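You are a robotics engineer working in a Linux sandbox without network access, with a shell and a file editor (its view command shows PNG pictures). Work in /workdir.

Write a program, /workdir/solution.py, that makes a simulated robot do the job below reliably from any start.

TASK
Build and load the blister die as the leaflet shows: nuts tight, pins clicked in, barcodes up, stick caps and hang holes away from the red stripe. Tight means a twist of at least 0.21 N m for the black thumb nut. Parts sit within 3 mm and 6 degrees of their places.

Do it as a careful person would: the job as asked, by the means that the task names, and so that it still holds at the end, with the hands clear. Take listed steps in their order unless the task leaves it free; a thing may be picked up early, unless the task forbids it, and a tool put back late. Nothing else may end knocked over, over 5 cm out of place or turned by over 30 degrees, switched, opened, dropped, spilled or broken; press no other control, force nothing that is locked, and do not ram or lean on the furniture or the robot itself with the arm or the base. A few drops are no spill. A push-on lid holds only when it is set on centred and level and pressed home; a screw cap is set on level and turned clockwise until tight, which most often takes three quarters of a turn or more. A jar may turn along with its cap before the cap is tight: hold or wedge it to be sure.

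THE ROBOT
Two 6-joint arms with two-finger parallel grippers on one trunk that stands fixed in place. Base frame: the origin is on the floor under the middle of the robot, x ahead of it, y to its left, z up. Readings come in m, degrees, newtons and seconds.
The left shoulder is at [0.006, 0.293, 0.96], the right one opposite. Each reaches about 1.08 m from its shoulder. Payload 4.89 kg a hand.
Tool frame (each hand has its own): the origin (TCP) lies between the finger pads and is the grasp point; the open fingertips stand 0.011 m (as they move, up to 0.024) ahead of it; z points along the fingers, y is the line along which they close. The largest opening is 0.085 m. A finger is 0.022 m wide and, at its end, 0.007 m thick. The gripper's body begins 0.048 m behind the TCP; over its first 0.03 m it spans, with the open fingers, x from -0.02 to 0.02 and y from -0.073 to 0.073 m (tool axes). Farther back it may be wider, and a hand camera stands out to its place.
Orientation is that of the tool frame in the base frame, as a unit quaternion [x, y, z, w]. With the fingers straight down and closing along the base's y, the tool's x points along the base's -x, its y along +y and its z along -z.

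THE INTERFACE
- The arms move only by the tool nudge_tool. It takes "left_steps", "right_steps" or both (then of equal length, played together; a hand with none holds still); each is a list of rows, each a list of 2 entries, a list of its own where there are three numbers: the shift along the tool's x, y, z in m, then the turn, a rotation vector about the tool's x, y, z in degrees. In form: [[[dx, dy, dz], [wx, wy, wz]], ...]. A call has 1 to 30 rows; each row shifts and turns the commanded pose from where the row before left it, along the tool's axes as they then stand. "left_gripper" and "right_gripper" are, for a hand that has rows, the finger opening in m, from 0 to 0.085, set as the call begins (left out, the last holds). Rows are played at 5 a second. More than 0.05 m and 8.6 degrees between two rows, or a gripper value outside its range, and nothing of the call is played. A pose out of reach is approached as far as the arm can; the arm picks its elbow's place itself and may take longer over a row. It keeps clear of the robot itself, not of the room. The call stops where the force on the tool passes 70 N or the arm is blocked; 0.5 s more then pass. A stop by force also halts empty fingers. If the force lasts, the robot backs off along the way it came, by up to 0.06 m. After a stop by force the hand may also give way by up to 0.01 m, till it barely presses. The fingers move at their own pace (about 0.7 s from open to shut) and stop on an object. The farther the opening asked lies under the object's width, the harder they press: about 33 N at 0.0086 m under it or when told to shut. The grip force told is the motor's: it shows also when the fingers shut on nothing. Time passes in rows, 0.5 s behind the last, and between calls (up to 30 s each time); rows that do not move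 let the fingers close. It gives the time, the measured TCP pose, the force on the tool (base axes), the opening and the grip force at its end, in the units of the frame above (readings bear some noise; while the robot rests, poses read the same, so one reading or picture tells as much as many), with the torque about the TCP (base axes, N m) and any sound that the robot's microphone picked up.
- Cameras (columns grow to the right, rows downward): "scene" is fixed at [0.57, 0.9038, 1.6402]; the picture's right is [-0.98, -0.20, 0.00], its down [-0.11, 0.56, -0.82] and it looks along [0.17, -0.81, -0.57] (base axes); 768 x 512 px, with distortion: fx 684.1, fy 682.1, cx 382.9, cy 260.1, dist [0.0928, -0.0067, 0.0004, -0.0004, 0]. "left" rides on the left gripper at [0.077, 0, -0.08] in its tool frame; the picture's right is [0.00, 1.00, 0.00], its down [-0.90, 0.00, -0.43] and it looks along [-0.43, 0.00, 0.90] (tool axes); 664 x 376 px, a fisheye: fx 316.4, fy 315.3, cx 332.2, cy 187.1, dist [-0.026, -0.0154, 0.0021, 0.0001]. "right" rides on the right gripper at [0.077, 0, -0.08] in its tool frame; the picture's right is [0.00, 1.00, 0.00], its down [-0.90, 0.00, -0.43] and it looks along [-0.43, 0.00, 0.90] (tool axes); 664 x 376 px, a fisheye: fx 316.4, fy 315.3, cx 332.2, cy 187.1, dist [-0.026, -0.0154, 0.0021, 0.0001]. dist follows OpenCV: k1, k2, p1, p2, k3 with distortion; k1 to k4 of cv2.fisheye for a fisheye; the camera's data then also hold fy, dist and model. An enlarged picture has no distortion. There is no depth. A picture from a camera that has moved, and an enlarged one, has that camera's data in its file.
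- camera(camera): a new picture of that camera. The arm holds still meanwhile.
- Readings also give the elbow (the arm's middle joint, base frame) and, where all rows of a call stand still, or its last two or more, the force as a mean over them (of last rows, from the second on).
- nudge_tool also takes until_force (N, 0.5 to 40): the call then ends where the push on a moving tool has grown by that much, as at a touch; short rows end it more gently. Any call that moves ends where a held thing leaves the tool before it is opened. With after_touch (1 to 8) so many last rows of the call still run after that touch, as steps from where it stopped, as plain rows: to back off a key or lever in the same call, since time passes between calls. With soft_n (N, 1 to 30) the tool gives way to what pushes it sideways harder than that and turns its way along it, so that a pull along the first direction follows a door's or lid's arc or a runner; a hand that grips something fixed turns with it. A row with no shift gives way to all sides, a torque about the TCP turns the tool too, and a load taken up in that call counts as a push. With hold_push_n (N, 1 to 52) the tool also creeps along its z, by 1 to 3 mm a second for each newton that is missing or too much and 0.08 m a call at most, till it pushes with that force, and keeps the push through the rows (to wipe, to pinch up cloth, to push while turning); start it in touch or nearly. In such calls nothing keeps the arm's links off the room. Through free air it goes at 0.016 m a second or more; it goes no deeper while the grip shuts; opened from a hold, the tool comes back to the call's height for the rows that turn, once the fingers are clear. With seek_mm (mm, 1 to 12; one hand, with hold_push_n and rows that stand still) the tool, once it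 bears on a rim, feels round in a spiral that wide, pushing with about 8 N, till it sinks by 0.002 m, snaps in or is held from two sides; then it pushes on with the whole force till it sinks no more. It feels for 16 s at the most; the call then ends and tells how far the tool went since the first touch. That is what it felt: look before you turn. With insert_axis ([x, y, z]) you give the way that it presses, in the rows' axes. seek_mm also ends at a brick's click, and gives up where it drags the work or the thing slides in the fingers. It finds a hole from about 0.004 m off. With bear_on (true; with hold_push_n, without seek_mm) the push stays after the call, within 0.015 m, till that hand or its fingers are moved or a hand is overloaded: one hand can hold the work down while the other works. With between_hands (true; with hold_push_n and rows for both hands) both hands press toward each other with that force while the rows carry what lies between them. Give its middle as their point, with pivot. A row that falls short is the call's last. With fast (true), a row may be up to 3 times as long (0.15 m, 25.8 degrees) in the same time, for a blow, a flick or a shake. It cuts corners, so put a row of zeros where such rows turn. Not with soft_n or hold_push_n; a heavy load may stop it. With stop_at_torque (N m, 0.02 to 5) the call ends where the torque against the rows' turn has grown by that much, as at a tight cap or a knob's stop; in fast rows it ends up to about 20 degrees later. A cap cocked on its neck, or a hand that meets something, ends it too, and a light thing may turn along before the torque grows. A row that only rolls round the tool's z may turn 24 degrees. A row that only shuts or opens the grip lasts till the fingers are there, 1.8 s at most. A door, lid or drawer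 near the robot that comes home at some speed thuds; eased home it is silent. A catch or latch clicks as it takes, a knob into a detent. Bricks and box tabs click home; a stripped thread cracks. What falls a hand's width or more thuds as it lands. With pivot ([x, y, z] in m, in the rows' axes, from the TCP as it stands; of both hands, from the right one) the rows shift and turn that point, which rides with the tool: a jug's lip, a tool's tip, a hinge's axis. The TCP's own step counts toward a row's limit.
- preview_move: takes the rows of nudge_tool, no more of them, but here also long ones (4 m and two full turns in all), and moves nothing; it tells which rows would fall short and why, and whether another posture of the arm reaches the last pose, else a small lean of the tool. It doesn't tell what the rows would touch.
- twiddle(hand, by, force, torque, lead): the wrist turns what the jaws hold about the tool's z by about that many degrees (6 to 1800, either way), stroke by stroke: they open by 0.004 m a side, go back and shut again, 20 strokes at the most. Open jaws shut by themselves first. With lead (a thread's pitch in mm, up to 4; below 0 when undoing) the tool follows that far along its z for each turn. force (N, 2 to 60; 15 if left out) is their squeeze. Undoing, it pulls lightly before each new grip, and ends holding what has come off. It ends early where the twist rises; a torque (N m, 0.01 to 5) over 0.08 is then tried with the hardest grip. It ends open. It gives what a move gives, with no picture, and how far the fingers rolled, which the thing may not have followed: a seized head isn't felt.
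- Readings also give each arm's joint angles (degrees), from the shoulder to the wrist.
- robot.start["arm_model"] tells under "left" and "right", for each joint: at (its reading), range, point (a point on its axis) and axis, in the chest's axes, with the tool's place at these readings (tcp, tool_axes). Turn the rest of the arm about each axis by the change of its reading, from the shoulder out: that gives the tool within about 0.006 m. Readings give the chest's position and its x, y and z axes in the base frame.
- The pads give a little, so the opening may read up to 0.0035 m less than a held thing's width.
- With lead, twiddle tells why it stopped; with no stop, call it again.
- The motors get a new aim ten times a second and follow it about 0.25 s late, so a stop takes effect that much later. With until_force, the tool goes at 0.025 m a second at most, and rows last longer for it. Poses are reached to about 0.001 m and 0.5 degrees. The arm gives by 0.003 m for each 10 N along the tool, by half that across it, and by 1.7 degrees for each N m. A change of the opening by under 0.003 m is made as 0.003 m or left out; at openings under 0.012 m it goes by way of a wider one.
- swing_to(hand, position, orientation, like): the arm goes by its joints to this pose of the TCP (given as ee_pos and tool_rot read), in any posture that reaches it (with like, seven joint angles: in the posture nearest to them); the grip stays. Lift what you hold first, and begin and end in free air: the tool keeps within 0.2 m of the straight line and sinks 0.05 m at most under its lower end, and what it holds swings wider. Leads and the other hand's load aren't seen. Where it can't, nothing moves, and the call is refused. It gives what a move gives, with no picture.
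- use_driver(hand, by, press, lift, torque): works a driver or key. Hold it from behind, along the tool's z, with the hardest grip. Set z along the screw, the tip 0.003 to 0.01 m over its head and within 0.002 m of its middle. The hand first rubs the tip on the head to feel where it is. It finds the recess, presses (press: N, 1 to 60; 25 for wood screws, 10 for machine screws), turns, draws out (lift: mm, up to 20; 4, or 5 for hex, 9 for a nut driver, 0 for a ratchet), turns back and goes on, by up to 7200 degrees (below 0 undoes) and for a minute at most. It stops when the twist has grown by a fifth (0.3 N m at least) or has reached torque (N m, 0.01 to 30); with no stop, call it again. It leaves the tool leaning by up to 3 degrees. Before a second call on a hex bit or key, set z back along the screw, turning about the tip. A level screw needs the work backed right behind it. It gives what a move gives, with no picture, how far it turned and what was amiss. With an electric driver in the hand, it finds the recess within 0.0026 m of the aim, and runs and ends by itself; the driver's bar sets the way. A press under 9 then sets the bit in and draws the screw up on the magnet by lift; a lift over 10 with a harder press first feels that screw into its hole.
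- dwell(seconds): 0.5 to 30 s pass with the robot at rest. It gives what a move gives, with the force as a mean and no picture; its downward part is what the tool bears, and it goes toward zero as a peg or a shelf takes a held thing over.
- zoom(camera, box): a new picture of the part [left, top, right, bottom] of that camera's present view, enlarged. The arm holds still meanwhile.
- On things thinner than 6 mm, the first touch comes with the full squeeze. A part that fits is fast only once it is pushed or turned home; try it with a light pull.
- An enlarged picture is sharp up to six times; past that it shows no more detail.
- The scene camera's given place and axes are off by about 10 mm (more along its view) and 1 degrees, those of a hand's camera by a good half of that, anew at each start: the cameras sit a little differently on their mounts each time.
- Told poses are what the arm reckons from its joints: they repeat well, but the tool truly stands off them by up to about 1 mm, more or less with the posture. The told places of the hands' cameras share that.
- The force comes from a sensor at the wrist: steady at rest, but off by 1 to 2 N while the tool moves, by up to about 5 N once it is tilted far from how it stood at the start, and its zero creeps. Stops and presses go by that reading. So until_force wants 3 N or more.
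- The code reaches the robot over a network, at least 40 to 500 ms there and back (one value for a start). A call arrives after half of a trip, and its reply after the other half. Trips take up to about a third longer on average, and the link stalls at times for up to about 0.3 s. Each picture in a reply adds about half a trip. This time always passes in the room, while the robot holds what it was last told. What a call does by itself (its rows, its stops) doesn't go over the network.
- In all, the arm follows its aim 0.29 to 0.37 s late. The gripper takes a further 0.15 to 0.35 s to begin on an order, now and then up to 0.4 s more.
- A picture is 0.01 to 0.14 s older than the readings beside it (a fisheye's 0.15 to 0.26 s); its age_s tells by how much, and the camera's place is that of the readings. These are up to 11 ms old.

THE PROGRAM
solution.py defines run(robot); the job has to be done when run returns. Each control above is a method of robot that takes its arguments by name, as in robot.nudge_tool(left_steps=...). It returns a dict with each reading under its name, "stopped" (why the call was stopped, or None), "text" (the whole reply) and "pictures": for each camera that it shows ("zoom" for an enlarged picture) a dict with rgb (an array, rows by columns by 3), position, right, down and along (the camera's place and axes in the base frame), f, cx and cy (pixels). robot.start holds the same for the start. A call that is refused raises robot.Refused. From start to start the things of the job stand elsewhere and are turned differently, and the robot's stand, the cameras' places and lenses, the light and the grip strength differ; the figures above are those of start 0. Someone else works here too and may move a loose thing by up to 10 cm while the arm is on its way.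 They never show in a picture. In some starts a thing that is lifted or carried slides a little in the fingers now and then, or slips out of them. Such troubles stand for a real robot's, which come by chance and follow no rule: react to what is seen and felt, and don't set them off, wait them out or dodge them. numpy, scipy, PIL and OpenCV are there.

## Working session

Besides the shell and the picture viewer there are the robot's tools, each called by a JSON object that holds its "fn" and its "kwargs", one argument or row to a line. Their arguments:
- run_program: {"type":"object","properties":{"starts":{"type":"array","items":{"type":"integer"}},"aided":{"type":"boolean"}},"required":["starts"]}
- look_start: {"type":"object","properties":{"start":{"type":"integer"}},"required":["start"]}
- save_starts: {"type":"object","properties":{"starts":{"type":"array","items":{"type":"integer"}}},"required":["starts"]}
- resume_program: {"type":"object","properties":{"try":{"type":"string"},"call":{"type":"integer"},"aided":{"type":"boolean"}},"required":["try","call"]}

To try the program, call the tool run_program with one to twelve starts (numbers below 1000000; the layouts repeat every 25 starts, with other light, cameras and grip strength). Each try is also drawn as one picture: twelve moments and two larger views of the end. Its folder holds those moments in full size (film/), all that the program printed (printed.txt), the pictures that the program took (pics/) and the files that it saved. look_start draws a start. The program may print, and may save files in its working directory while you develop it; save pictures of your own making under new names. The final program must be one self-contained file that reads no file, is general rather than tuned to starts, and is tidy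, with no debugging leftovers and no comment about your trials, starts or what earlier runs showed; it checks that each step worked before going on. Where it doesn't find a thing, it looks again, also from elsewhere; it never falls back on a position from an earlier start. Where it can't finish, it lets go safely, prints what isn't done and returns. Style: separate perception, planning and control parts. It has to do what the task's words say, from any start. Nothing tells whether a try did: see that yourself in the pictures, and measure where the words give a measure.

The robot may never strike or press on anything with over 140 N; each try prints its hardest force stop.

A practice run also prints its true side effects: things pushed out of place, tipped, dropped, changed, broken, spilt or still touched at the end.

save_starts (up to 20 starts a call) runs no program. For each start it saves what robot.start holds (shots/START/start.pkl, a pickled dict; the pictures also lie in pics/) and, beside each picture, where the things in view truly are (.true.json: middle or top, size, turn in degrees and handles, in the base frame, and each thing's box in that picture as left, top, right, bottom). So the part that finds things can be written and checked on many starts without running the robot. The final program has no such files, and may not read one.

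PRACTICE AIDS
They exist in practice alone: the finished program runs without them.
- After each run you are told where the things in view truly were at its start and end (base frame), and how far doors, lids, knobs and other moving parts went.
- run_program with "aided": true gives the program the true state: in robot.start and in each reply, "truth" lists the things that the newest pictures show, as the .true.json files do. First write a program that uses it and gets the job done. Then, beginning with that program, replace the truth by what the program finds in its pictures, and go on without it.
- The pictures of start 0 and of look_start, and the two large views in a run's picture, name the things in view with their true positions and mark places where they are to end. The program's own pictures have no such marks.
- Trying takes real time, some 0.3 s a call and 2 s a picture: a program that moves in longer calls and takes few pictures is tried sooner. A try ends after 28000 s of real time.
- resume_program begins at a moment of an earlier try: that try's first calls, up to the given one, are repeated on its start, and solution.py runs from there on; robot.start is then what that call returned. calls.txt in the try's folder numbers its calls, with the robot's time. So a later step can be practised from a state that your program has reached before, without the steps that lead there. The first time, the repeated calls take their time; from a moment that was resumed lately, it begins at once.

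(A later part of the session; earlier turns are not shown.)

View /workdir/runs/003_start0/pics/001_zoom.png

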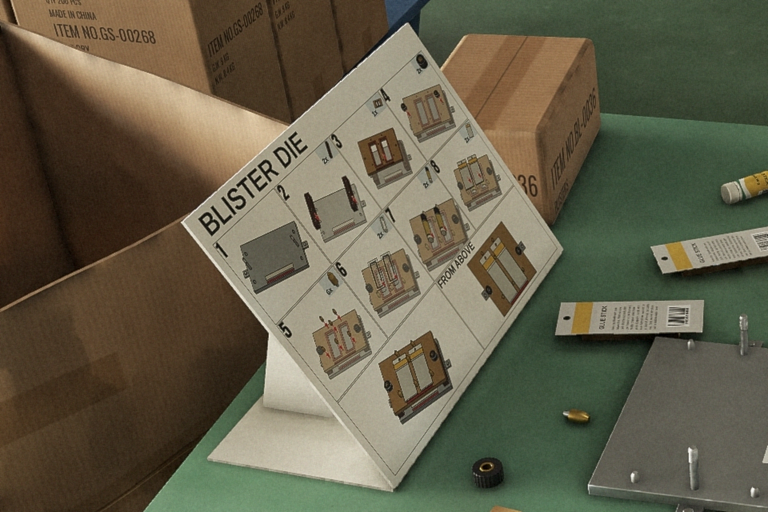

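View /workdir/runs/003_start0/pics/005_zoom.png

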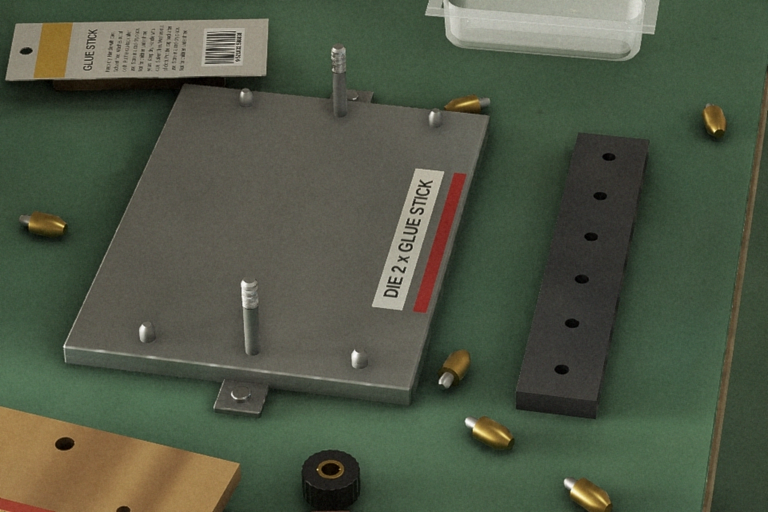

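View /workdir/runs/003_start0/pics/006_zoom.png

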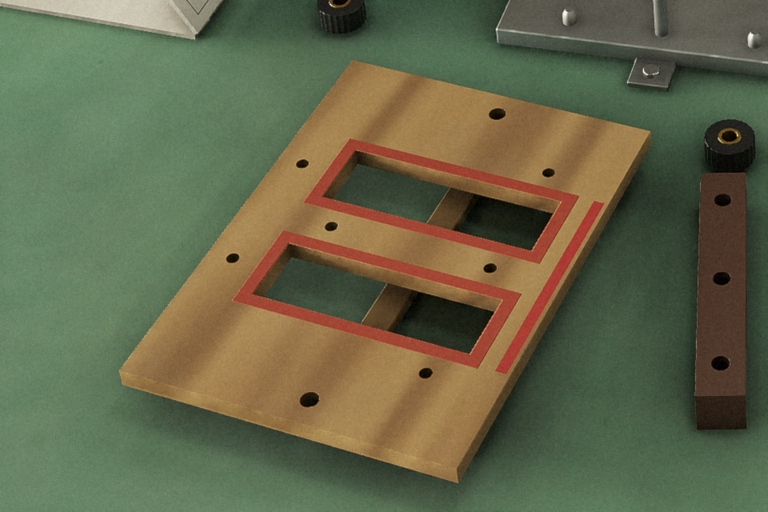

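View /workdir/runs/003_start0/pics/008_zoom.png

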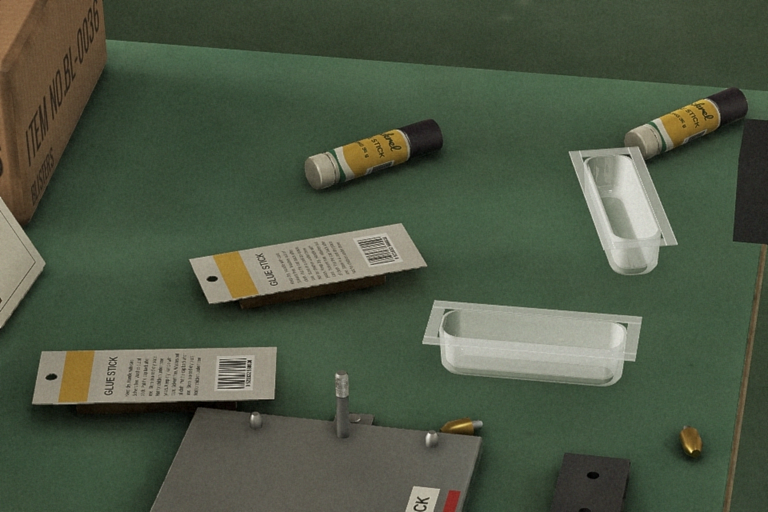

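View /workdir/runs/003_start0/film.png

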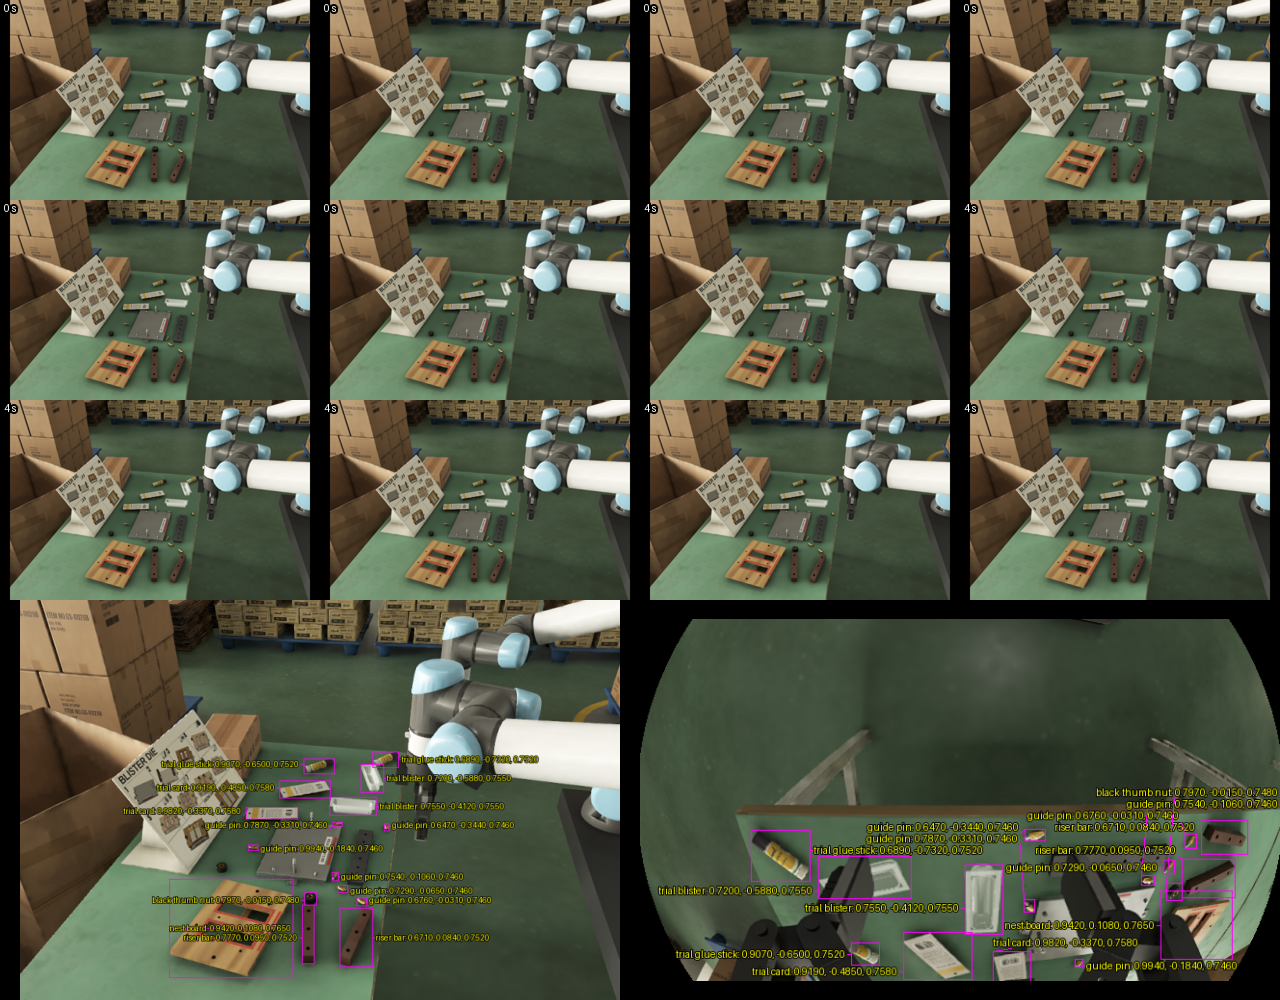

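```bash
cd /workdir; mkdir -p dev out; cat > dev/montage.py <<'EOF'
import cv2, numpy as np, sys
def montage(ims, cols, scale=1.0):
    ims=[cv2.resize(i,None,fx=scale,fy=scale,interpolation=cv2.INTER_AREA) if scale!=1 else i for i in ims]
    h=max(i.shape[0] for i in ims); w=max(i.shape[1] for i in ims)
    rows=(len(ims)+cols-1)//cols
    out=np.zeros((rows*h,cols*w,3),np.uint8)
    for k,i in enumerate(ims):
        if i.ndim==2: i=cv2.cvtColor(i,cv2.COLOR_GRAY2BGR)
        out[(k//cols)*h:(k//cols)*h+i.shape[0],(k%cols)*w:(k%cols)*w+i.shape[1]]=i
    return out
if __name__=="__main__":
    out=sys.argv[1]; cols=int(sys.argv[2]); sc=float(sys.argv[3])
    ims=[]
    for f in sys.argv[4:]:
        i=cv2.imread(f); cv2.putText(i,'/'.join(f.split('/')[-3:]),(5,20),0,0.6,(0,255,255),2); ims.append(i)
    cv2.imwrite(out,montage(ims,cols,sc))
EOF
python3 dev/montage.py out/m1.png 3 0.8 shots/{1,2,3,4,5,6,7,8,9}/pics/000_scene.png
python3 dev/montage.py out/m2.png 3 0.8 shots/{10,11,12,13,14,15,16,17,18}/pics/000_scene.png
python3 dev/montage.py out/m3.png 3 0.8 shots/{19,20,21,22,23,24}/pics/000_scene.png
python3 - <<'EOF'
import json,pickle
for s in range(25):
    st=pickle.load(open(f'/workdir/shots/{s}/start.pkl','rb'))
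    print('==',s,st['left_ee_pos'],st['right_ee_pos'],st['chest position'],st['pictures']['scene']['position'], st['chest axes'][0])
    seen={}
    for c in ('scene','left','right'):
        for t in json.load(open(f'/workdir/shots/{s}/pics/000_{c}.true.json'))['things']:
            seen[(t['name'],tuple(t['centre']))]=t
    for k in sorted(seen): 
        t=seen[k]; print('   ',t['name'],t['centre'],t['size'],t['yaw'],t['tilt']) if s<4 else None
EOF
```

```text
== 0 [0.5571, 0.0655, 1.0635] [0.5097, -0.4439, 1.0004] [-0.0, -0.0, 0.9599] [0.57   0.9038 1.6402] [1.0, 0.0, 0.0]
    black thumb nut [0.797, -0.015, 0.748] [0.028, 0.028, 0.016] 172.0 0
    guide pin [0.647, -0.344, 0.746] [0.012, 0.012, 0.027] 108.0 90
    guide pin [0.676, -0.031, 0.746] [0.012, 0.012, 0.027] 145.0 90
    guide pin [0.729, -0.065, 0.746] [0.012, 0.012, 0.027] 152.0 90
    guide pin [0.754, -0.106, 0.746] [0.012, 0.012, 0.027] -105.0 90
    guide pin [0.787, -0.331, 0.746] [0.012, 0.012, 0.027] 34.0 90
    guide pin [0.994, -0.184, 0.746] [0.012, 0.012, 0.027] 170.0 90
    nest board [0.942, 0.108, 0.765] [0.236, 0.18, 0.01] -98.0 0
    riser bar [0.671, 0.084, 0.752] [0.024, 0.15, 0.024] -11.0 0
    riser bar [0.777, 0.095, 0.752] [0.024, 0.15, 0.024] -168.0 0
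    trial blister [0.72, -0.588, 0.755] [0.05, 0.134, 0.031] 18.0 0
    trial blister [0.755, -0.412, 0.755] [0.05, 0.134, 0.031] -88.0 0
    trial card [0.919, -0.485, 0.758] [0.058, 0.15, 0.001] -62.0 0
    trial card [0.982, -0.337, 0.758] [0.058, 0.15, 0.001] -78.0 0
    trial glue stick [0.689, -0.732, 0.752] [0.024, 0.105, 0.024] 140.0 0
    trial glue stick [0.907, -0.65, 0.752] [0.024, 0.105, 0.024] 134.0 0
== 1 [0.5593, 0.027, 1.0779] [0.5957, -0.5386, 1.1005] [0.0001, 0.0001, 0.96] [0.4955 0.3564 1.7183] [1.0, -0.0004, 0.0]
    black thumb nut [0.757, -0.226, 0.748] [0.028, 0.028, 0.016] -94.0 0
    guide pin [0.7, -0.032, 0.746] [0.012, 0.012, 0.027] -67.0 90
    guide pin [0.724, 0.019, 0.746] [0.012, 0.012, 0.027] 95.0 90
    guide pin [0.755, -0.313, 0.746] [0.012, 0.012, 0.027] 100.0 90
    guide pin [0.767, -0.069, 0.746] [0.012, 0.012, 0.027] -159.0 90
    guide pin [0.807, -0.006, 0.746] [0.012, 0.012, 0.027] -42.0 90
    guide pin [0.866, -0.592, 0.746] [0.012, 0.012, 0.027] 169.0 90
    nest board [0.91, 0.158, 0.765] [0.236, 0.18, 0.01] -101.0 0
    riser bar [0.664, 0.093, 0.752] [0.024, 0.15, 0.024] -179.0 0
    riser bar [0.743, 0.168, 0.752] [0.024, 0.15, 0.024] -13.0 0
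    trial blister [0.732, -0.403, 0.755] [0.05, 0.134, 0.031] -93.0 0
    trial blister [0.739, -0.496, 0.755] [0.05, 0.134, 0.031] -92.0 0
    trial card [0.913, -0.454, 0.758] [0.058, 0.15, 0.001] -85.0 0
    trial card [0.959, -0.365, 0.758] [0.058, 0.15, 0.001] -87.0 0
    trial glue stick [0.739, -0.578, 0.752] [0.024, 0.105, 0.024] -116.0 0
    trial glue stick [0.748, -0.681, 0.752] [0.024, 0.105, 0.024] -30.0 0
== 2 [0.5606, 0.0016, 1.0718] [0.5612, -0.5343, 1.0543] [0.0, 0.0001, 0.9602] [ 0.582  -0.9468  1.6385] [1.0, -0.0004, 0.0]
    black thumb nut [0.711, -0.105, 0.748] [0.028, 0.028, 0.016] 45.0 0
    guide pin [0.599, -0.103, 0.746] [0.012, 0.012, 0.027] -130.0 90
    guide pin [0.646, -0.387, 0.746] [0.012, 0.012, 0.027] -50.0 90
    guide pin [0.699, -0.033, 0.746] [0.012, 0.012, 0.027] 75.0 90
    guide pin [0.709, -0.168, 0.746] [0.012, 0.012, 0.027] 155.0 90
    guide pin [0.928, -0.268, 0.746] [0.012, 0.012, 0.027] -27.0 90
    guide pin [0.963, -0.122, 0.746] [0.012, 0.012, 0.027] 76.0 90
    nest board [0.838, 0.086, 0.765] [0.236, 0.18, 0.01] -97.0 0
    riser bar [0.627, 0.047, 0.752] [0.024, 0.15, 0.024] 23.0 0
    riser bar [0.7, 0.08, 0.752] [0.024, 0.15, 0.024] 0.0 0
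    trial blister [0.7, -0.458, 0.755] [0.05, 0.134, 0.031] -92.0 0
    trial blister [0.736, -0.539, 0.755] [0.05, 0.134, 0.031] -85.0 0
    trial card [0.891, -0.438, 0.758] [0.058, 0.15, 0.001] -80.0 0
    trial card [0.953, -0.59, 0.758] [0.058, 0.15, 0.001] -80.0 0
    trial glue stick [0.712, -0.603, 0.752] [0.024, 0.105, 0.024] -86.0 0
    trial glue stick [0.795, -0.715, 0.752] [0.024, 0.105, 0.024] -152.0 0
== 3 [0.5403, 0.1494, 1.0306] [0.5171, -0.3901, 1.0541] [-0.0, -0.0001, 0.96] [ 0.1994 -0.9513  1.5143] [1.0, 0.0, 0.0]
    black thumb nut [0.805, -0.064, 0.748] [0.028, 0.028, 0.016] -174.0 0
    guide pin [0.643, -0.018, 0.746] [0.012, 0.012, 0.027] -84.0 90
    guide pin [0.687, 0.06, 0.746] [0.012, 0.012, 0.027] -126.0 90
    guide pin [0.755, -0.216, 0.746] [0.012, 0.012, 0.027] 141.0 90
    guide pin [0.761, -0.082, 0.746] [0.012, 0.012, 0.027] 177.0 90
    guide pin [0.919, -0.061, 0.746] [0.012, 0.012, 0.027] 131.0 90
    guide pin [0.96, -0.31, 0.746] [0.012, 0.012, 0.027] -56.0 90
    nest board [0.901, 0.131, 0.765] [0.236, 0.18, 0.01] -91.0 0
    riser bar [0.691, 0.172, 0.752] [0.024, 0.15, 0.024] 7.0 0
    riser bar [0.755, 0.044, 0.752] [0.024, 0.15, 0.024] -8.0 0
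    trial blister [0.766, -0.411, 0.755] [0.05, 0.134, 0.031] -74.0 0
    trial blister [0.903, -0.714, 0.755] [0.05, 0.134, 0.031] 119.0 0
    trial card [0.845, -0.541, 0.758] [0.058, 0.15, 0.001] -73.0 0
    trial card [0.934, -0.402, 0.758] [0.058, 0.15, 0.001] -95.0 0
    trial glue stick [0.649, -0.388, 0.752] [0.024, 0.105, 0.024] 167.0 0
    trial glue stick [0.725, -0.598, 0.752] [0.024, 0.105, 0.024] -174.0 0
== 4 [0.5523, 0.0952, 1.0852] [0.5987, -0.5154, 1.087] [-0.0001, 0.0001, 0.96] [0.5946 0.387  1.6818] [1.0, -0.0004, 0.0]
== 5 [0.6618, 0.052, 1.0047] [0.5385, -0.4467, 1.0604] [0.0, 0.0002, 0.9599] [0.1912 0.4516 1.9805] [1.0, 0.0, 0.0]
== 6 [0.5574, 0.0581, 1.0236] [0.5908, -0.4065, 1.0453] [-0.0, -0.0, 0.96] [ 0.3103 -1.3013  1.6975] [1.0, 0.0, 0.0]
== 7 [0.56, 0.0254, 1.0289] [0.6245, -0.4161, 1.0706] [0.0, -0.0, 0.96] [0.6181 0.7471 1.7947] [1.0, 0.0, 0.0]
== 8 [0.6275, 0.1444, 1.0636] [0.6496, -0.427, 1.032] [-0.0, 0.0001, 0.9601] [0.1092 0.3331 2.0426] [1.0, 0.0, 0.0]
== 9 [0.5877, 0.081, 1.0097] [0.5625, -0.4463, 1.0792] [-0.0001, -0.0, 0.9601] [ 0.6072 -1.1866  1.4471] [1.0, 0.0, 0.0]
== 10 [0.5602, 0.0243, 1.0433] [0.5548, -0.5736, 1.1076] [0.0001, -0.0, 0.9601] [0.555  0.4302 1.5897] [1.0, -0.0004, 0.0]
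== 11 [0.5589, 0.0393, 1.0815] [0.6023, -0.521, 1.1074] [-0.0001, -0.0002, 0.96] [ 0.3164 -1.0299  1.5755] [1.0, -0.0004, 0.0]
== 12 [0.4738, -0.0046, 1.1095] [0.4404, -0.5125, 1.0102] [-0.0001, -0.0, 0.96] [ 0.4289 -1.0864  1.4694] [1.0, 0.0, 0.0]
== 13 [0.5508, 0.1043, 1.0112] [0.4749, -0.3885, 1.0017] [0.0001, -0.0001, 0.9601] [ 0.3178 -1.3995  1.6158] [1.0, 0.0, 0.0]
== 14 [0.5604, 0.0106, 1.018] [0.463, -0.5745, 1.0349] [-0.0, 0.0001, 0.9601] [ 0.2234 -1.0228  1.4546] [1.0, 0.0, 0.0]
== 15 [0.5588, 0.0362, 1.0516] [0.5306, -0.3609, 1.0244] [0.0001, 0.0002, 0.9599] [ 0.4144 -0.4043  1.886 ] [1.0, 0.0, 0.0]
== 16 [0.6409, 0.0871, 1.0155] [0.5994, -0.5215, 1.0701] [0.0001, -0.0002, 0.96] [0.6741 0.3843 1.7863] [1.0, -0.0004, 0.0]
== 17 [0.551, 0.1026, 1.0261] [0.6135, -0.3615, 1.0736] [0.0002, -0.0001, 0.9601] [ 0.7715 -1.0812  1.4055] [1.0, -0.0004, 0.0]
== 18 [0.5818, 0.1243, 1.0348] [0.4588, -0.4334, 1.0661] [0.0002, 0.0, 0.9601] [ 0.4945 -1.0734  1.4286] [1.0, 0.0, 0.0]
== 19 [0.6561, 0.0244, 1.0032] [0.5396, -0.4757, 1.0525] [-0.0001, 0.0, 0.96] [ 0.5967 -1.0376  1.4459] [1.0, 0.0, 0.0]
== 20 [0.4744, 0.0077, 1.107] [0.5013, -0.5741, 1.1058] [0.0001, 0.0, 0.9599] [0.4591 0.5636 1.4229] [1.0, -0.0004, 0.0]
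== 21 [0.5556, 0.0736, 1.031] [0.5244, -0.3959, 1.0056] [-0.0001, 0.0, 0.96] [ 0.4656 -0.8616  1.5851] [1.0, 0.0, 0.0]
== 22 [0.5556, 0.0717, 1.0887] [0.6412, -0.4787, 1.0368] [0.0002, -0.0002, 0.9601] [ 0.2589 -1.3561  1.649 ] [1.0, -0.0004, 0.0]
== 23 [0.5475, 0.1193, 1.0593] [0.6382, -0.4815, 1.0399] [0.0002, -0.0001, 0.9602] [0.3932 0.3245 1.6802] [1.0, -0.0004, 0.0]
== 24 [0.5547, 0.0817, 1.0683] [0.5689, -0.3768, 1.0786] [0.0001, -0.0001, 0.9602] [ 0.4238 -0.5105  2.2186] [1.0, -0.0004, 0.0]
```

View /workdir/out/m1.png

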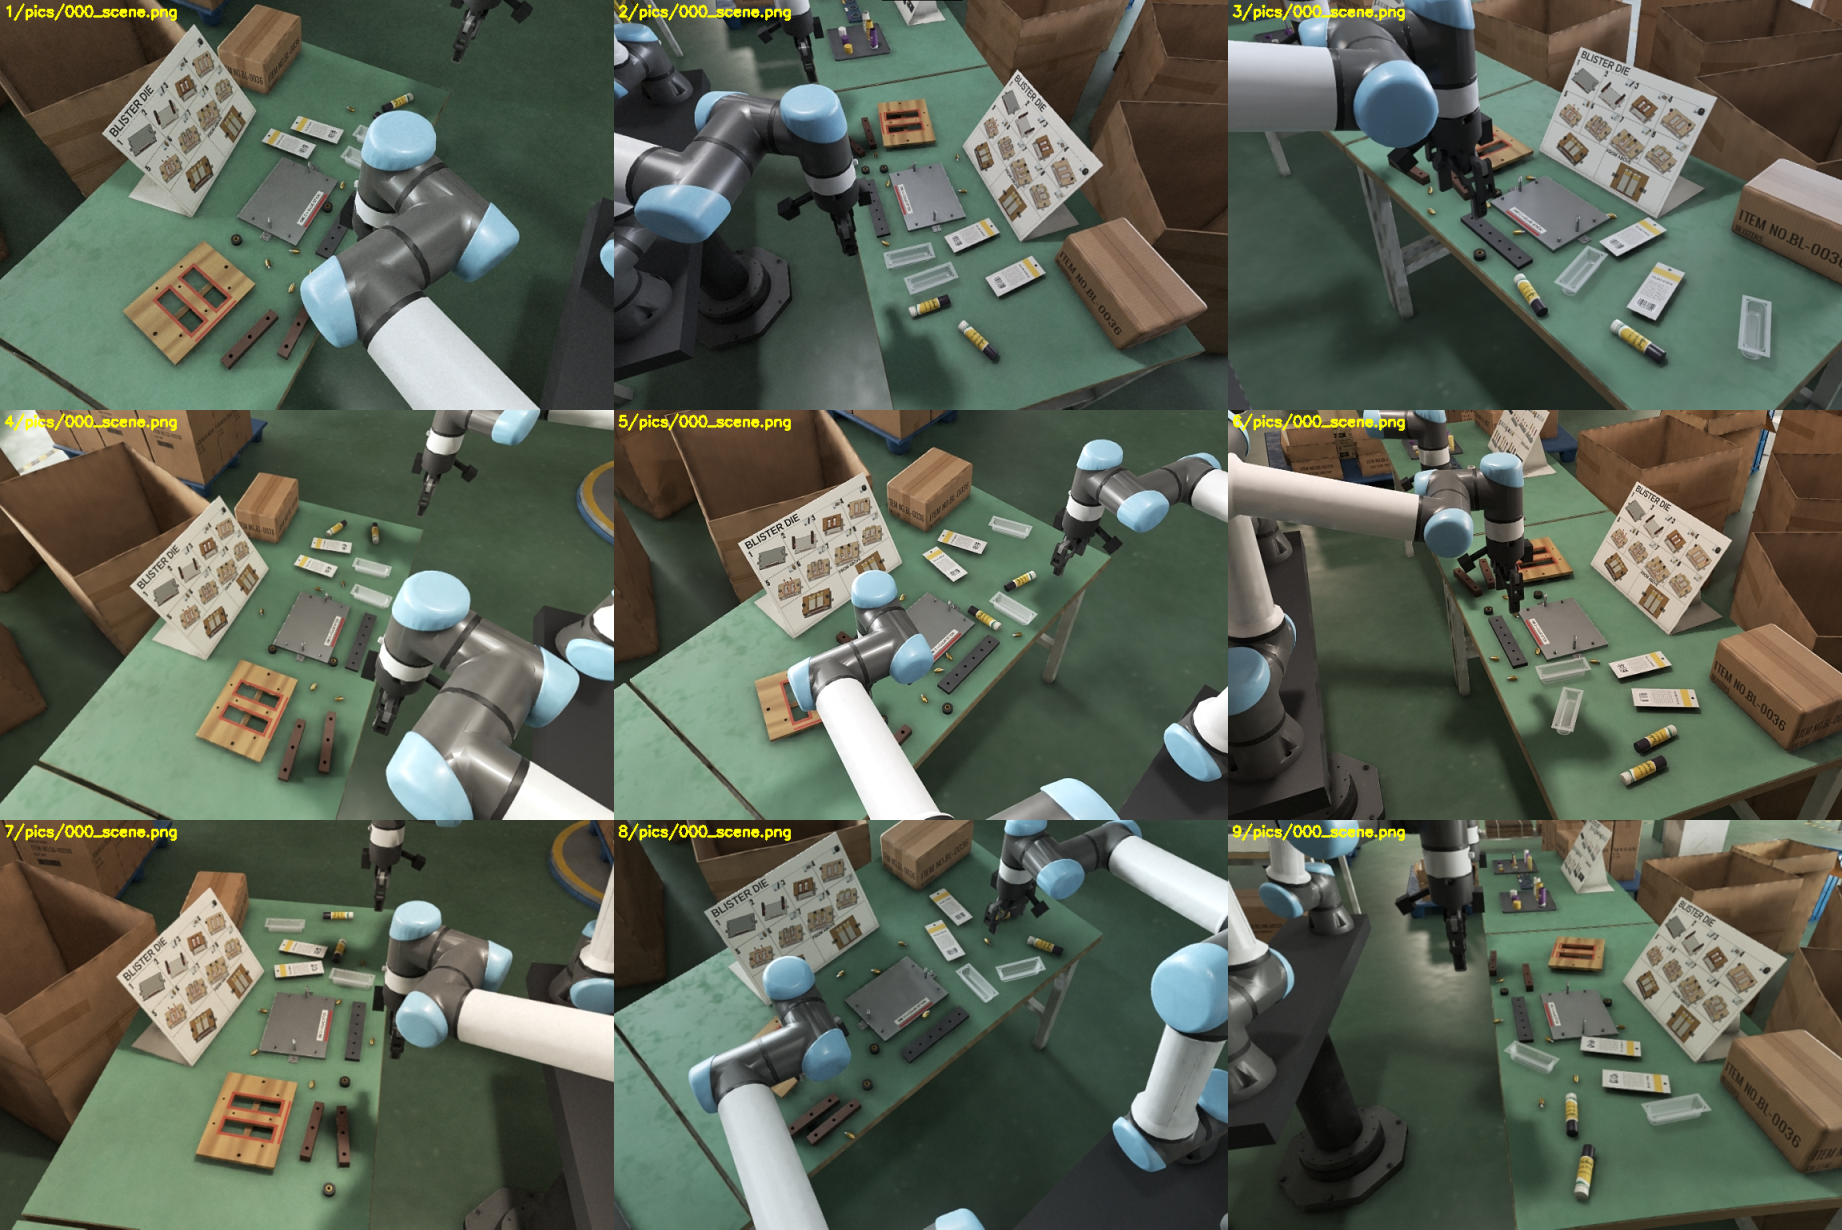

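View /workdir/out/m2.png

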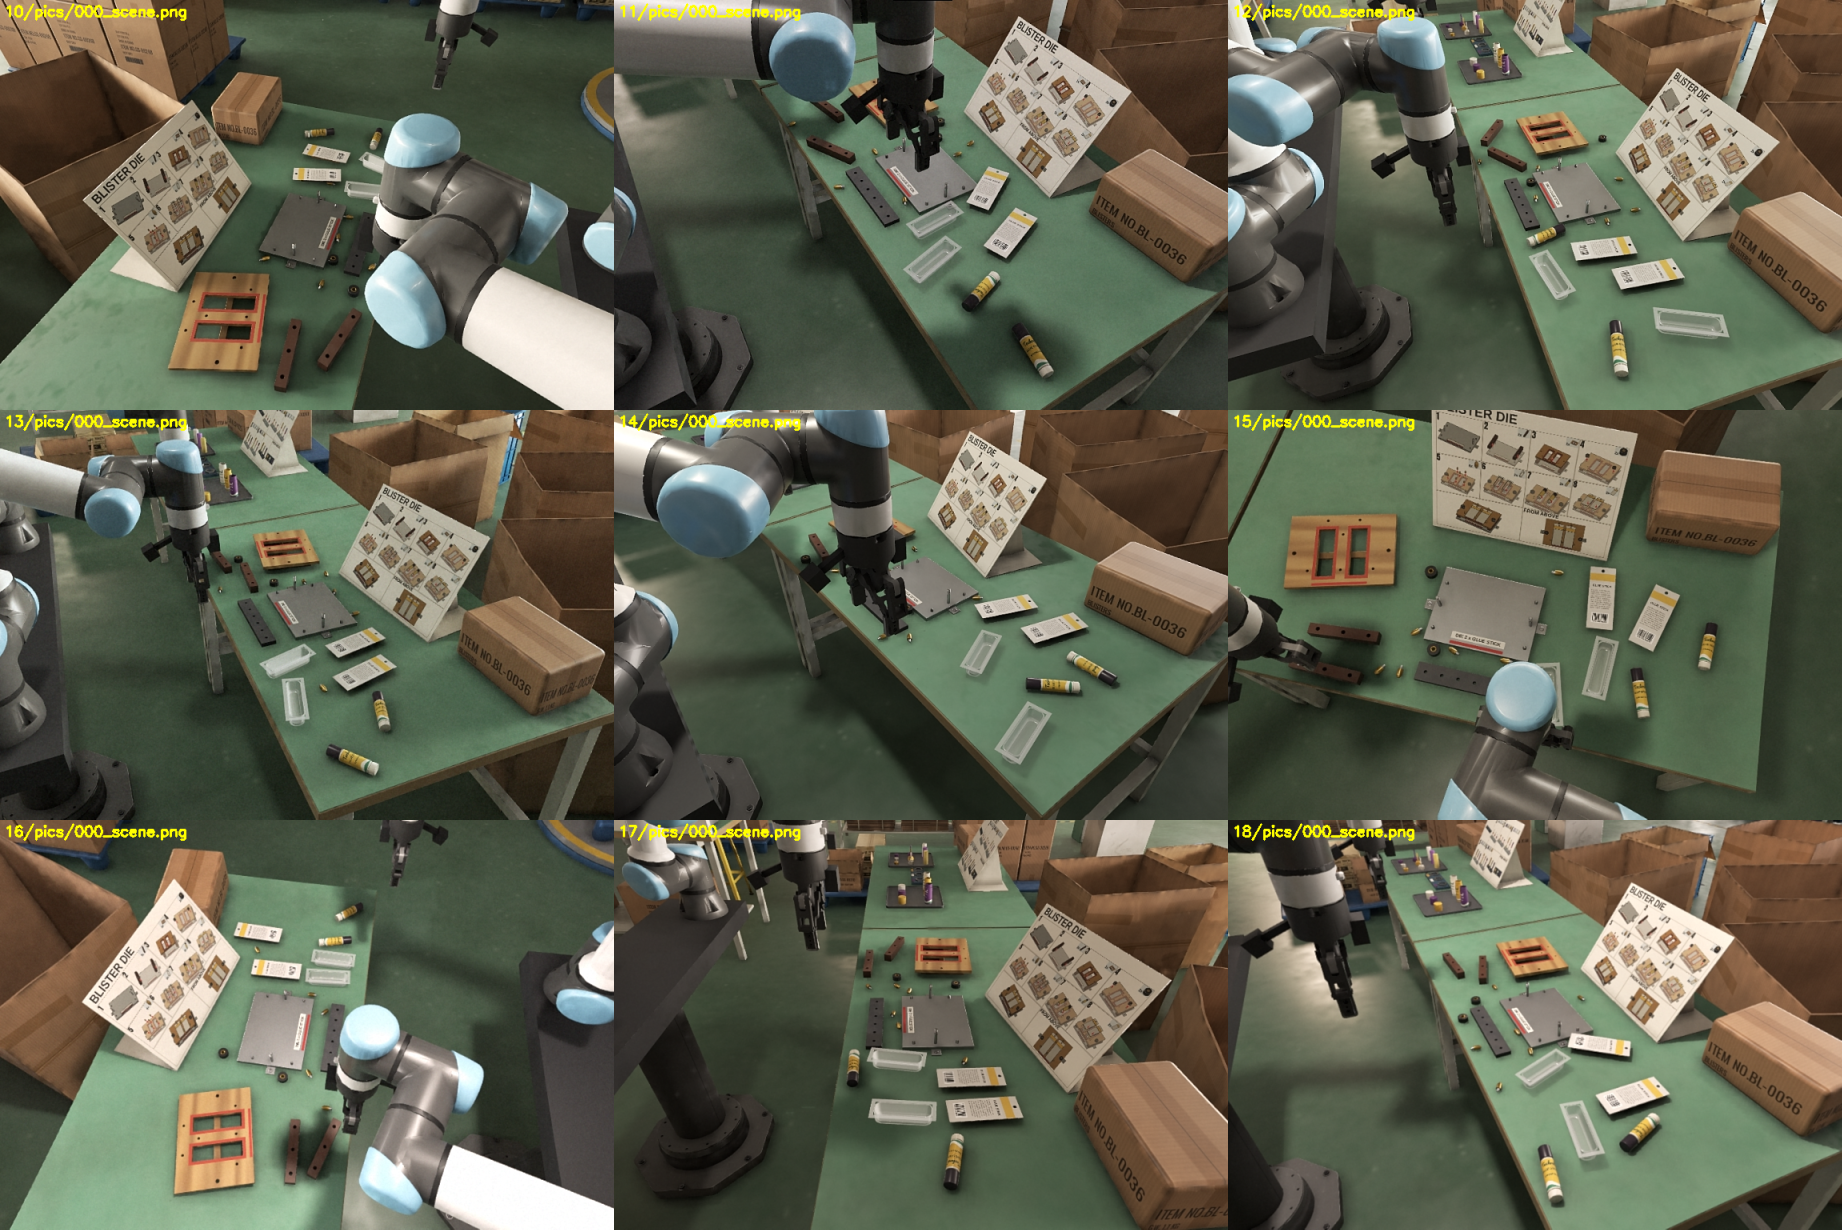

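View /workdir/out/m3.png

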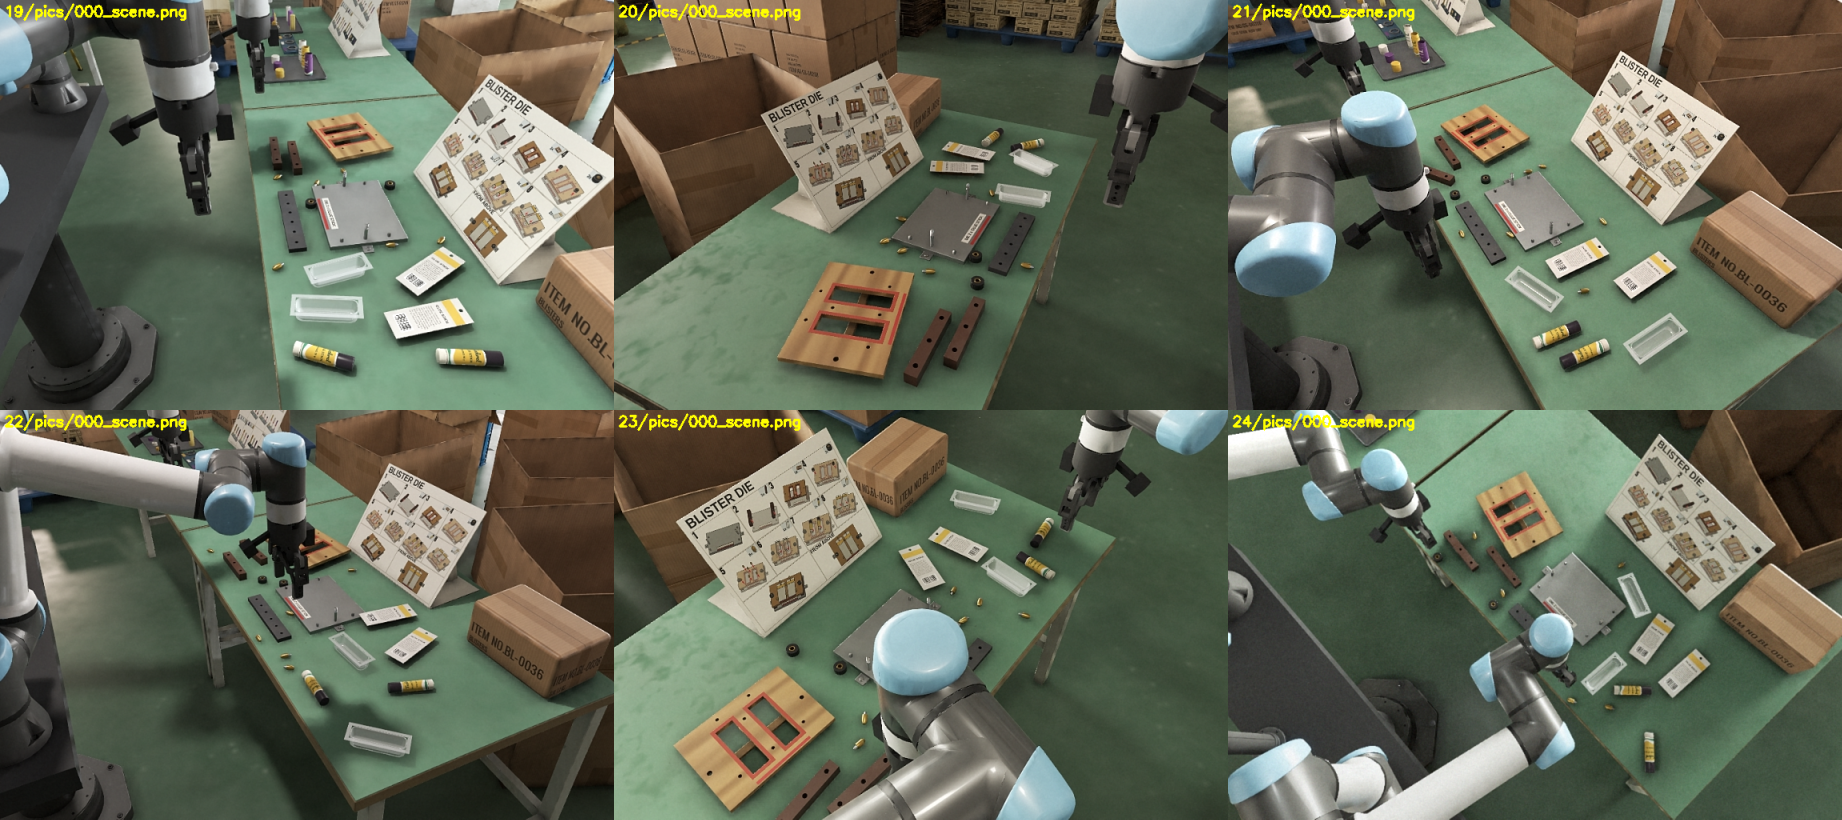

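```bash
cd /workdir; python3 - <<'EOF'
import json,pickle,collections
import numpy as np
allt=collections.defaultdict(list)
for s in range(25):
    seen={}
    for c in ('scene','left','right'):
        for t in json.load(open(f'/workdir/shots/{s}/pics/000_{c}.true.json'))['things']:
            seen[(t['name'],tuple(t['centre']))]=t
    print(s, dict(collections.Counter(k[0] for k in seen)))
    for k,t in seen.items(): allt[k[0]].append(t['centre']+[t['yaw'],t['tilt']]+t['size'])
for k,v in allt.items():
    v=np.array(v); print(k,len(v),'\n  min',v.min(0),'\n  max',v.max(0))
EOF
cat > solution.py <<'EOF'
import numpy as np
from scipy.spatial.transform import Rotation as Rot
DOWN=np.array([[-1,0,0],[0,1,0],[0,0,-1.]])
def Rz(a): return Rot.from_euler('z',a,degrees=True).as_matrix()
def Ry(a): return Rot.from_euler('y',a,degrees=True).as_matrix()
class B:
    def __init__(s,r): s.r=r; s.last=r.start
    def pose(s,h): return np.array(s.last[h+'_ee_pos']),Rot.from_quat(s.last[h+'_tool_rot']).as_matrix()
    def go(s,h,p,R,grip=None,step=0.04,**kw):
        p0,R0=s.pose(h); p=np.array(p,float)
        rv=Rot.from_matrix(R0.T@R).as_rotvec(degrees=True)
        n=int(max(1,np.ceil(np.linalg.norm(p-p0)/step),np.ceil(np.linalg.norm(rv)/8)))
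        rows=[];Rc=R0
        for i in range(n):
            rows.append([list(map(float,Rc.T@(p-p0)/n)),list(map(float,rv/n))]); Rc=Rc@Rot.from_rotvec(rv/n,degrees=True).as_matrix()
        a={h+'_steps':rows}
        if grip is not None: a[h+'_gripper']=grip
        s.last=s.r.nudge_tool(**a,**kw)
        print('go',h,p,'->',s.last[h+'_ee_pos'],s.last['stopped'],s.last[h+'_joint angles'],list(s.last.get('pictures',{})))
        return s.last
def run(robot):
    b=B(robot)
    r=b.go('right',[0.86,-0.17,1.05],Ry(-30)@DOWN,grip=0.085)
    print(r['text']); print(r.keys())
    r=robot.camera(camera='right'); print(r['text']); print(r.keys())
    for box in ([180,60,480,300],[200,0,330,110],[330,0,460,110],[200,110,330,220],[330,110,460,220],[200,220,330,330],[330,220,460,330]):
        r=robot.zoom(camera="right", box=box)
        p=r["pictures"]["zoom"]
        print({k:(v if k!='rgb' else v.shape) for k,v in p.items()})
EOF
```

```text
0 {'nest board': 1, 'riser bar': 2, 'trial blister': 2, 'trial glue stick': 2, 'trial card': 2, 'guide pin': 6, 'black thumb nut': 1}
1 {'nest board': 1, 'riser bar': 2, 'trial blister': 2, 'trial glue stick': 2, 'trial card': 2, 'guide pin': 6, 'black thumb nut': 1}
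2 {'nest board': 1, 'riser bar': 2, 'trial blister': 2, 'trial glue stick': 2, 'trial card': 2, 'guide pin': 6, 'black thumb nut': 1}
3 {'nest board': 1, 'riser bar': 2, 'trial blister': 2, 'trial glue stick': 2, 'trial card': 2, 'guide pin': 6, 'black thumb nut': 1}
4 {'nest board': 1, 'riser bar': 2, 'trial blister': 2, 'trial glue stick': 2, 'trial card': 2, 'guide pin': 6, 'black thumb nut': 1}
5 {'nest board': 1, 'riser bar': 2, 'trial blister': 2, 'trial glue stick': 2, 'trial card': 2, 'guide pin': 6, 'black thumb nut': 1}
6 {'nest board': 1, 'riser bar': 2, 'trial blister': 2, 'trial glue stick': 2, 'trial card': 2, 'guide pin': 6, 'black thumb nut': 1}
7 {'nest board': 1, 'riser bar': 2, 'trial blister': 2, 'trial glue stick': 2, 'trial card': 2, 'guide pin': 6, 'black thumb nut': 1}
8 {'nest board': 1, 'riser bar': 2, 'trial blister': 2, 'trial glue stick': 2, 'trial card': 2, 'guide pin': 6, 'black thumb nut': 1}
9 {'nest board': 1, 'riser bar': 2, 'trial blister': 2, 'trial glue stick': 2, 'trial card': 2, 'guide pin': 6, 'black thumb nut': 1}
10 {'nest board': 1, 'riser bar': 2, 'trial blister': 2, 'trial glue stick': 2, 'trial card': 2, 'guide pin': 6, 'black thumb nut': 1}
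11 {'nest board': 1, 'riser bar': 2, 'trial blister': 2, 'trial glue stick': 2, 'trial card': 2, 'guide pin': 6, 'black thumb nut': 1}
12 {'nest board': 1, 'riser bar': 2, 'trial blister': 2, 'trial glue stick': 2, 'trial card': 2, 'guide pin': 6, 'black thumb nut': 1}
13 {'nest board': 1, 'riser bar': 2, 'trial blister': 2, 'trial glue stick': 2, 'trial card': 2, 'guide pin': 6, 'black thumb nut': 1}
14 {'nest board': 1, 'riser bar': 2, 'trial blister': 2, 'trial glue stick': 2, 'trial card': 2, 'guide pin': 6, 'black thumb nut': 1}
15 {'nest board': 1, 'riser bar': 2, 'trial blister': 2, 'trial glue stick': 2, 'trial card': 2, 'guide pin': 6, 'black thumb nut': 1}
16 {'nest board': 1, 'riser bar': 2, 'trial blister': 2, 'trial glue stick': 2, 'trial card': 2, 'guide pin': 6, 'black thumb nut': 1}
17 {'nest board': 1, 'riser bar': 2, 'trial blister': 2, 'trial glue stick': 2, 'trial card': 2, 'guide pin': 6, 'black thumb nut': 1}
18 {'nest board': 1, 'riser bar': 2, 'trial blister': 2, 'trial glue stick': 2, 'trial card': 2, 'guide pin': 6, 'black thumb nut': 1}
19 {'nest board': 1, 'riser bar': 2, 'trial blister': 2, 'trial glue stick': 2, 'trial card': 2, 'guide pin': 6, 'black thumb nut': 1}
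20 {'nest board': 1, 'riser bar': 2, 'trial blister': 2, 'trial glue stick': 2, 'trial card': 2, 'guide pin': 6, 'black thumb nut': 1}
21 {'nest board': 1, 'riser bar': 2, 'trial blister': 2, 'trial glue stick': 2, 'trial card': 2, 'guide pin': 6, 'black thumb nut': 1}
22 {'nest board': 1, 'riser bar': 2, 'trial blister': 2, 'trial glue stick': 2, 'trial card': 2, 'guide pin': 6, 'black thumb nut': 1}
23 {'nest board': 1, 'riser bar': 2, 'trial blister': 2, 'trial glue stick': 2, 'trial card': 2, 'guide pin': 6, 'black thumb nut': 1}
24 {'nest board': 1, 'riser bar': 2, 'trial blister': 2, 'trial glue stick': 2, 'trial card': 2, 'guide pin': 6, 'black thumb nut': 1}
nest board 25 
  min [ 8.38e-01  3.00e-02  7.65e-01 -1.16e+02  0.00e+00  2.36e-01  1.80e-01
  1.00e-02] 
  max [ 1.007e+00  1.580e-01  7.650e-01 -7.400e+01  0.000e+00  2.360e-01
  1.800e-01  1.000e-02]
riser bar 50 
  min [ 6.06e-01 -8.30e-02  7.52e-01 -1.79e+02  0.00e+00  2.40e-02  1.50e-01
  2.40e-02] 
  max [9.03e-01 2.27e-01 7.52e-01 1.79e+02 0.00e+00 2.40e-02 1.50e-01 2.40e-02]
trial blister 50 
  min [ 6.29e-01 -7.53e-01  7.55e-01 -1.72e+02  0.00e+00  5.00e-02  1.34e-01
  3.10e-02] 
  max [ 9.87e-01 -3.60e-01  7.55e-01  1.64e+02  0.00e+00  5.00e-02  1.34e-01
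  3.10e-02]
trial glue stick 50 
  min [ 6.47e-01 -7.86e-01  7.52e-01 -1.78e+02  0.00e+00  2.40e-02  1.05e-01
  2.40e-02] 
  max [ 9.47e-01 -3.88e-01  7.52e-01  1.79e+02  0.00e+00  2.40e-02  1.05e-01
  2.40e-02]
trial card 50 
  min [ 7.87e-01 -6.32e-01  7.58e-01 -1.27e+02  0.00e+00  5.80e-02  1.50e-01
  1.00e-03] 
  max [ 9.95e-01 -3.37e-01  7.58e-01 -5.80e+01  0.00e+00  5.80e-02  1.50e-01
  1.00e-03]
guide pin 150 
  min [ 5.79e-01 -5.92e-01  7.46e-01 -1.78e+02  9.00e+01  1.20e-02  1.20e-02
  2.70e-02] 
  max [1.05e+00 2.33e-01 7.46e-01 1.77e+02 9.00e+01 1.20e-02 1.20e-02 2.70e-02]
black thumb nut 25 
  min [ 6.11e-01 -3.06e-01  7.48e-01 -1.74e+02  0.00e+00  2.80e-02  2.80e-02
  1.60e-02] 
  max [9.66e-01 1.54e-01 7.48e-01 1.75e+02 0.00e+00 2.80e-02 2.80e-02 1.60e-02]
```

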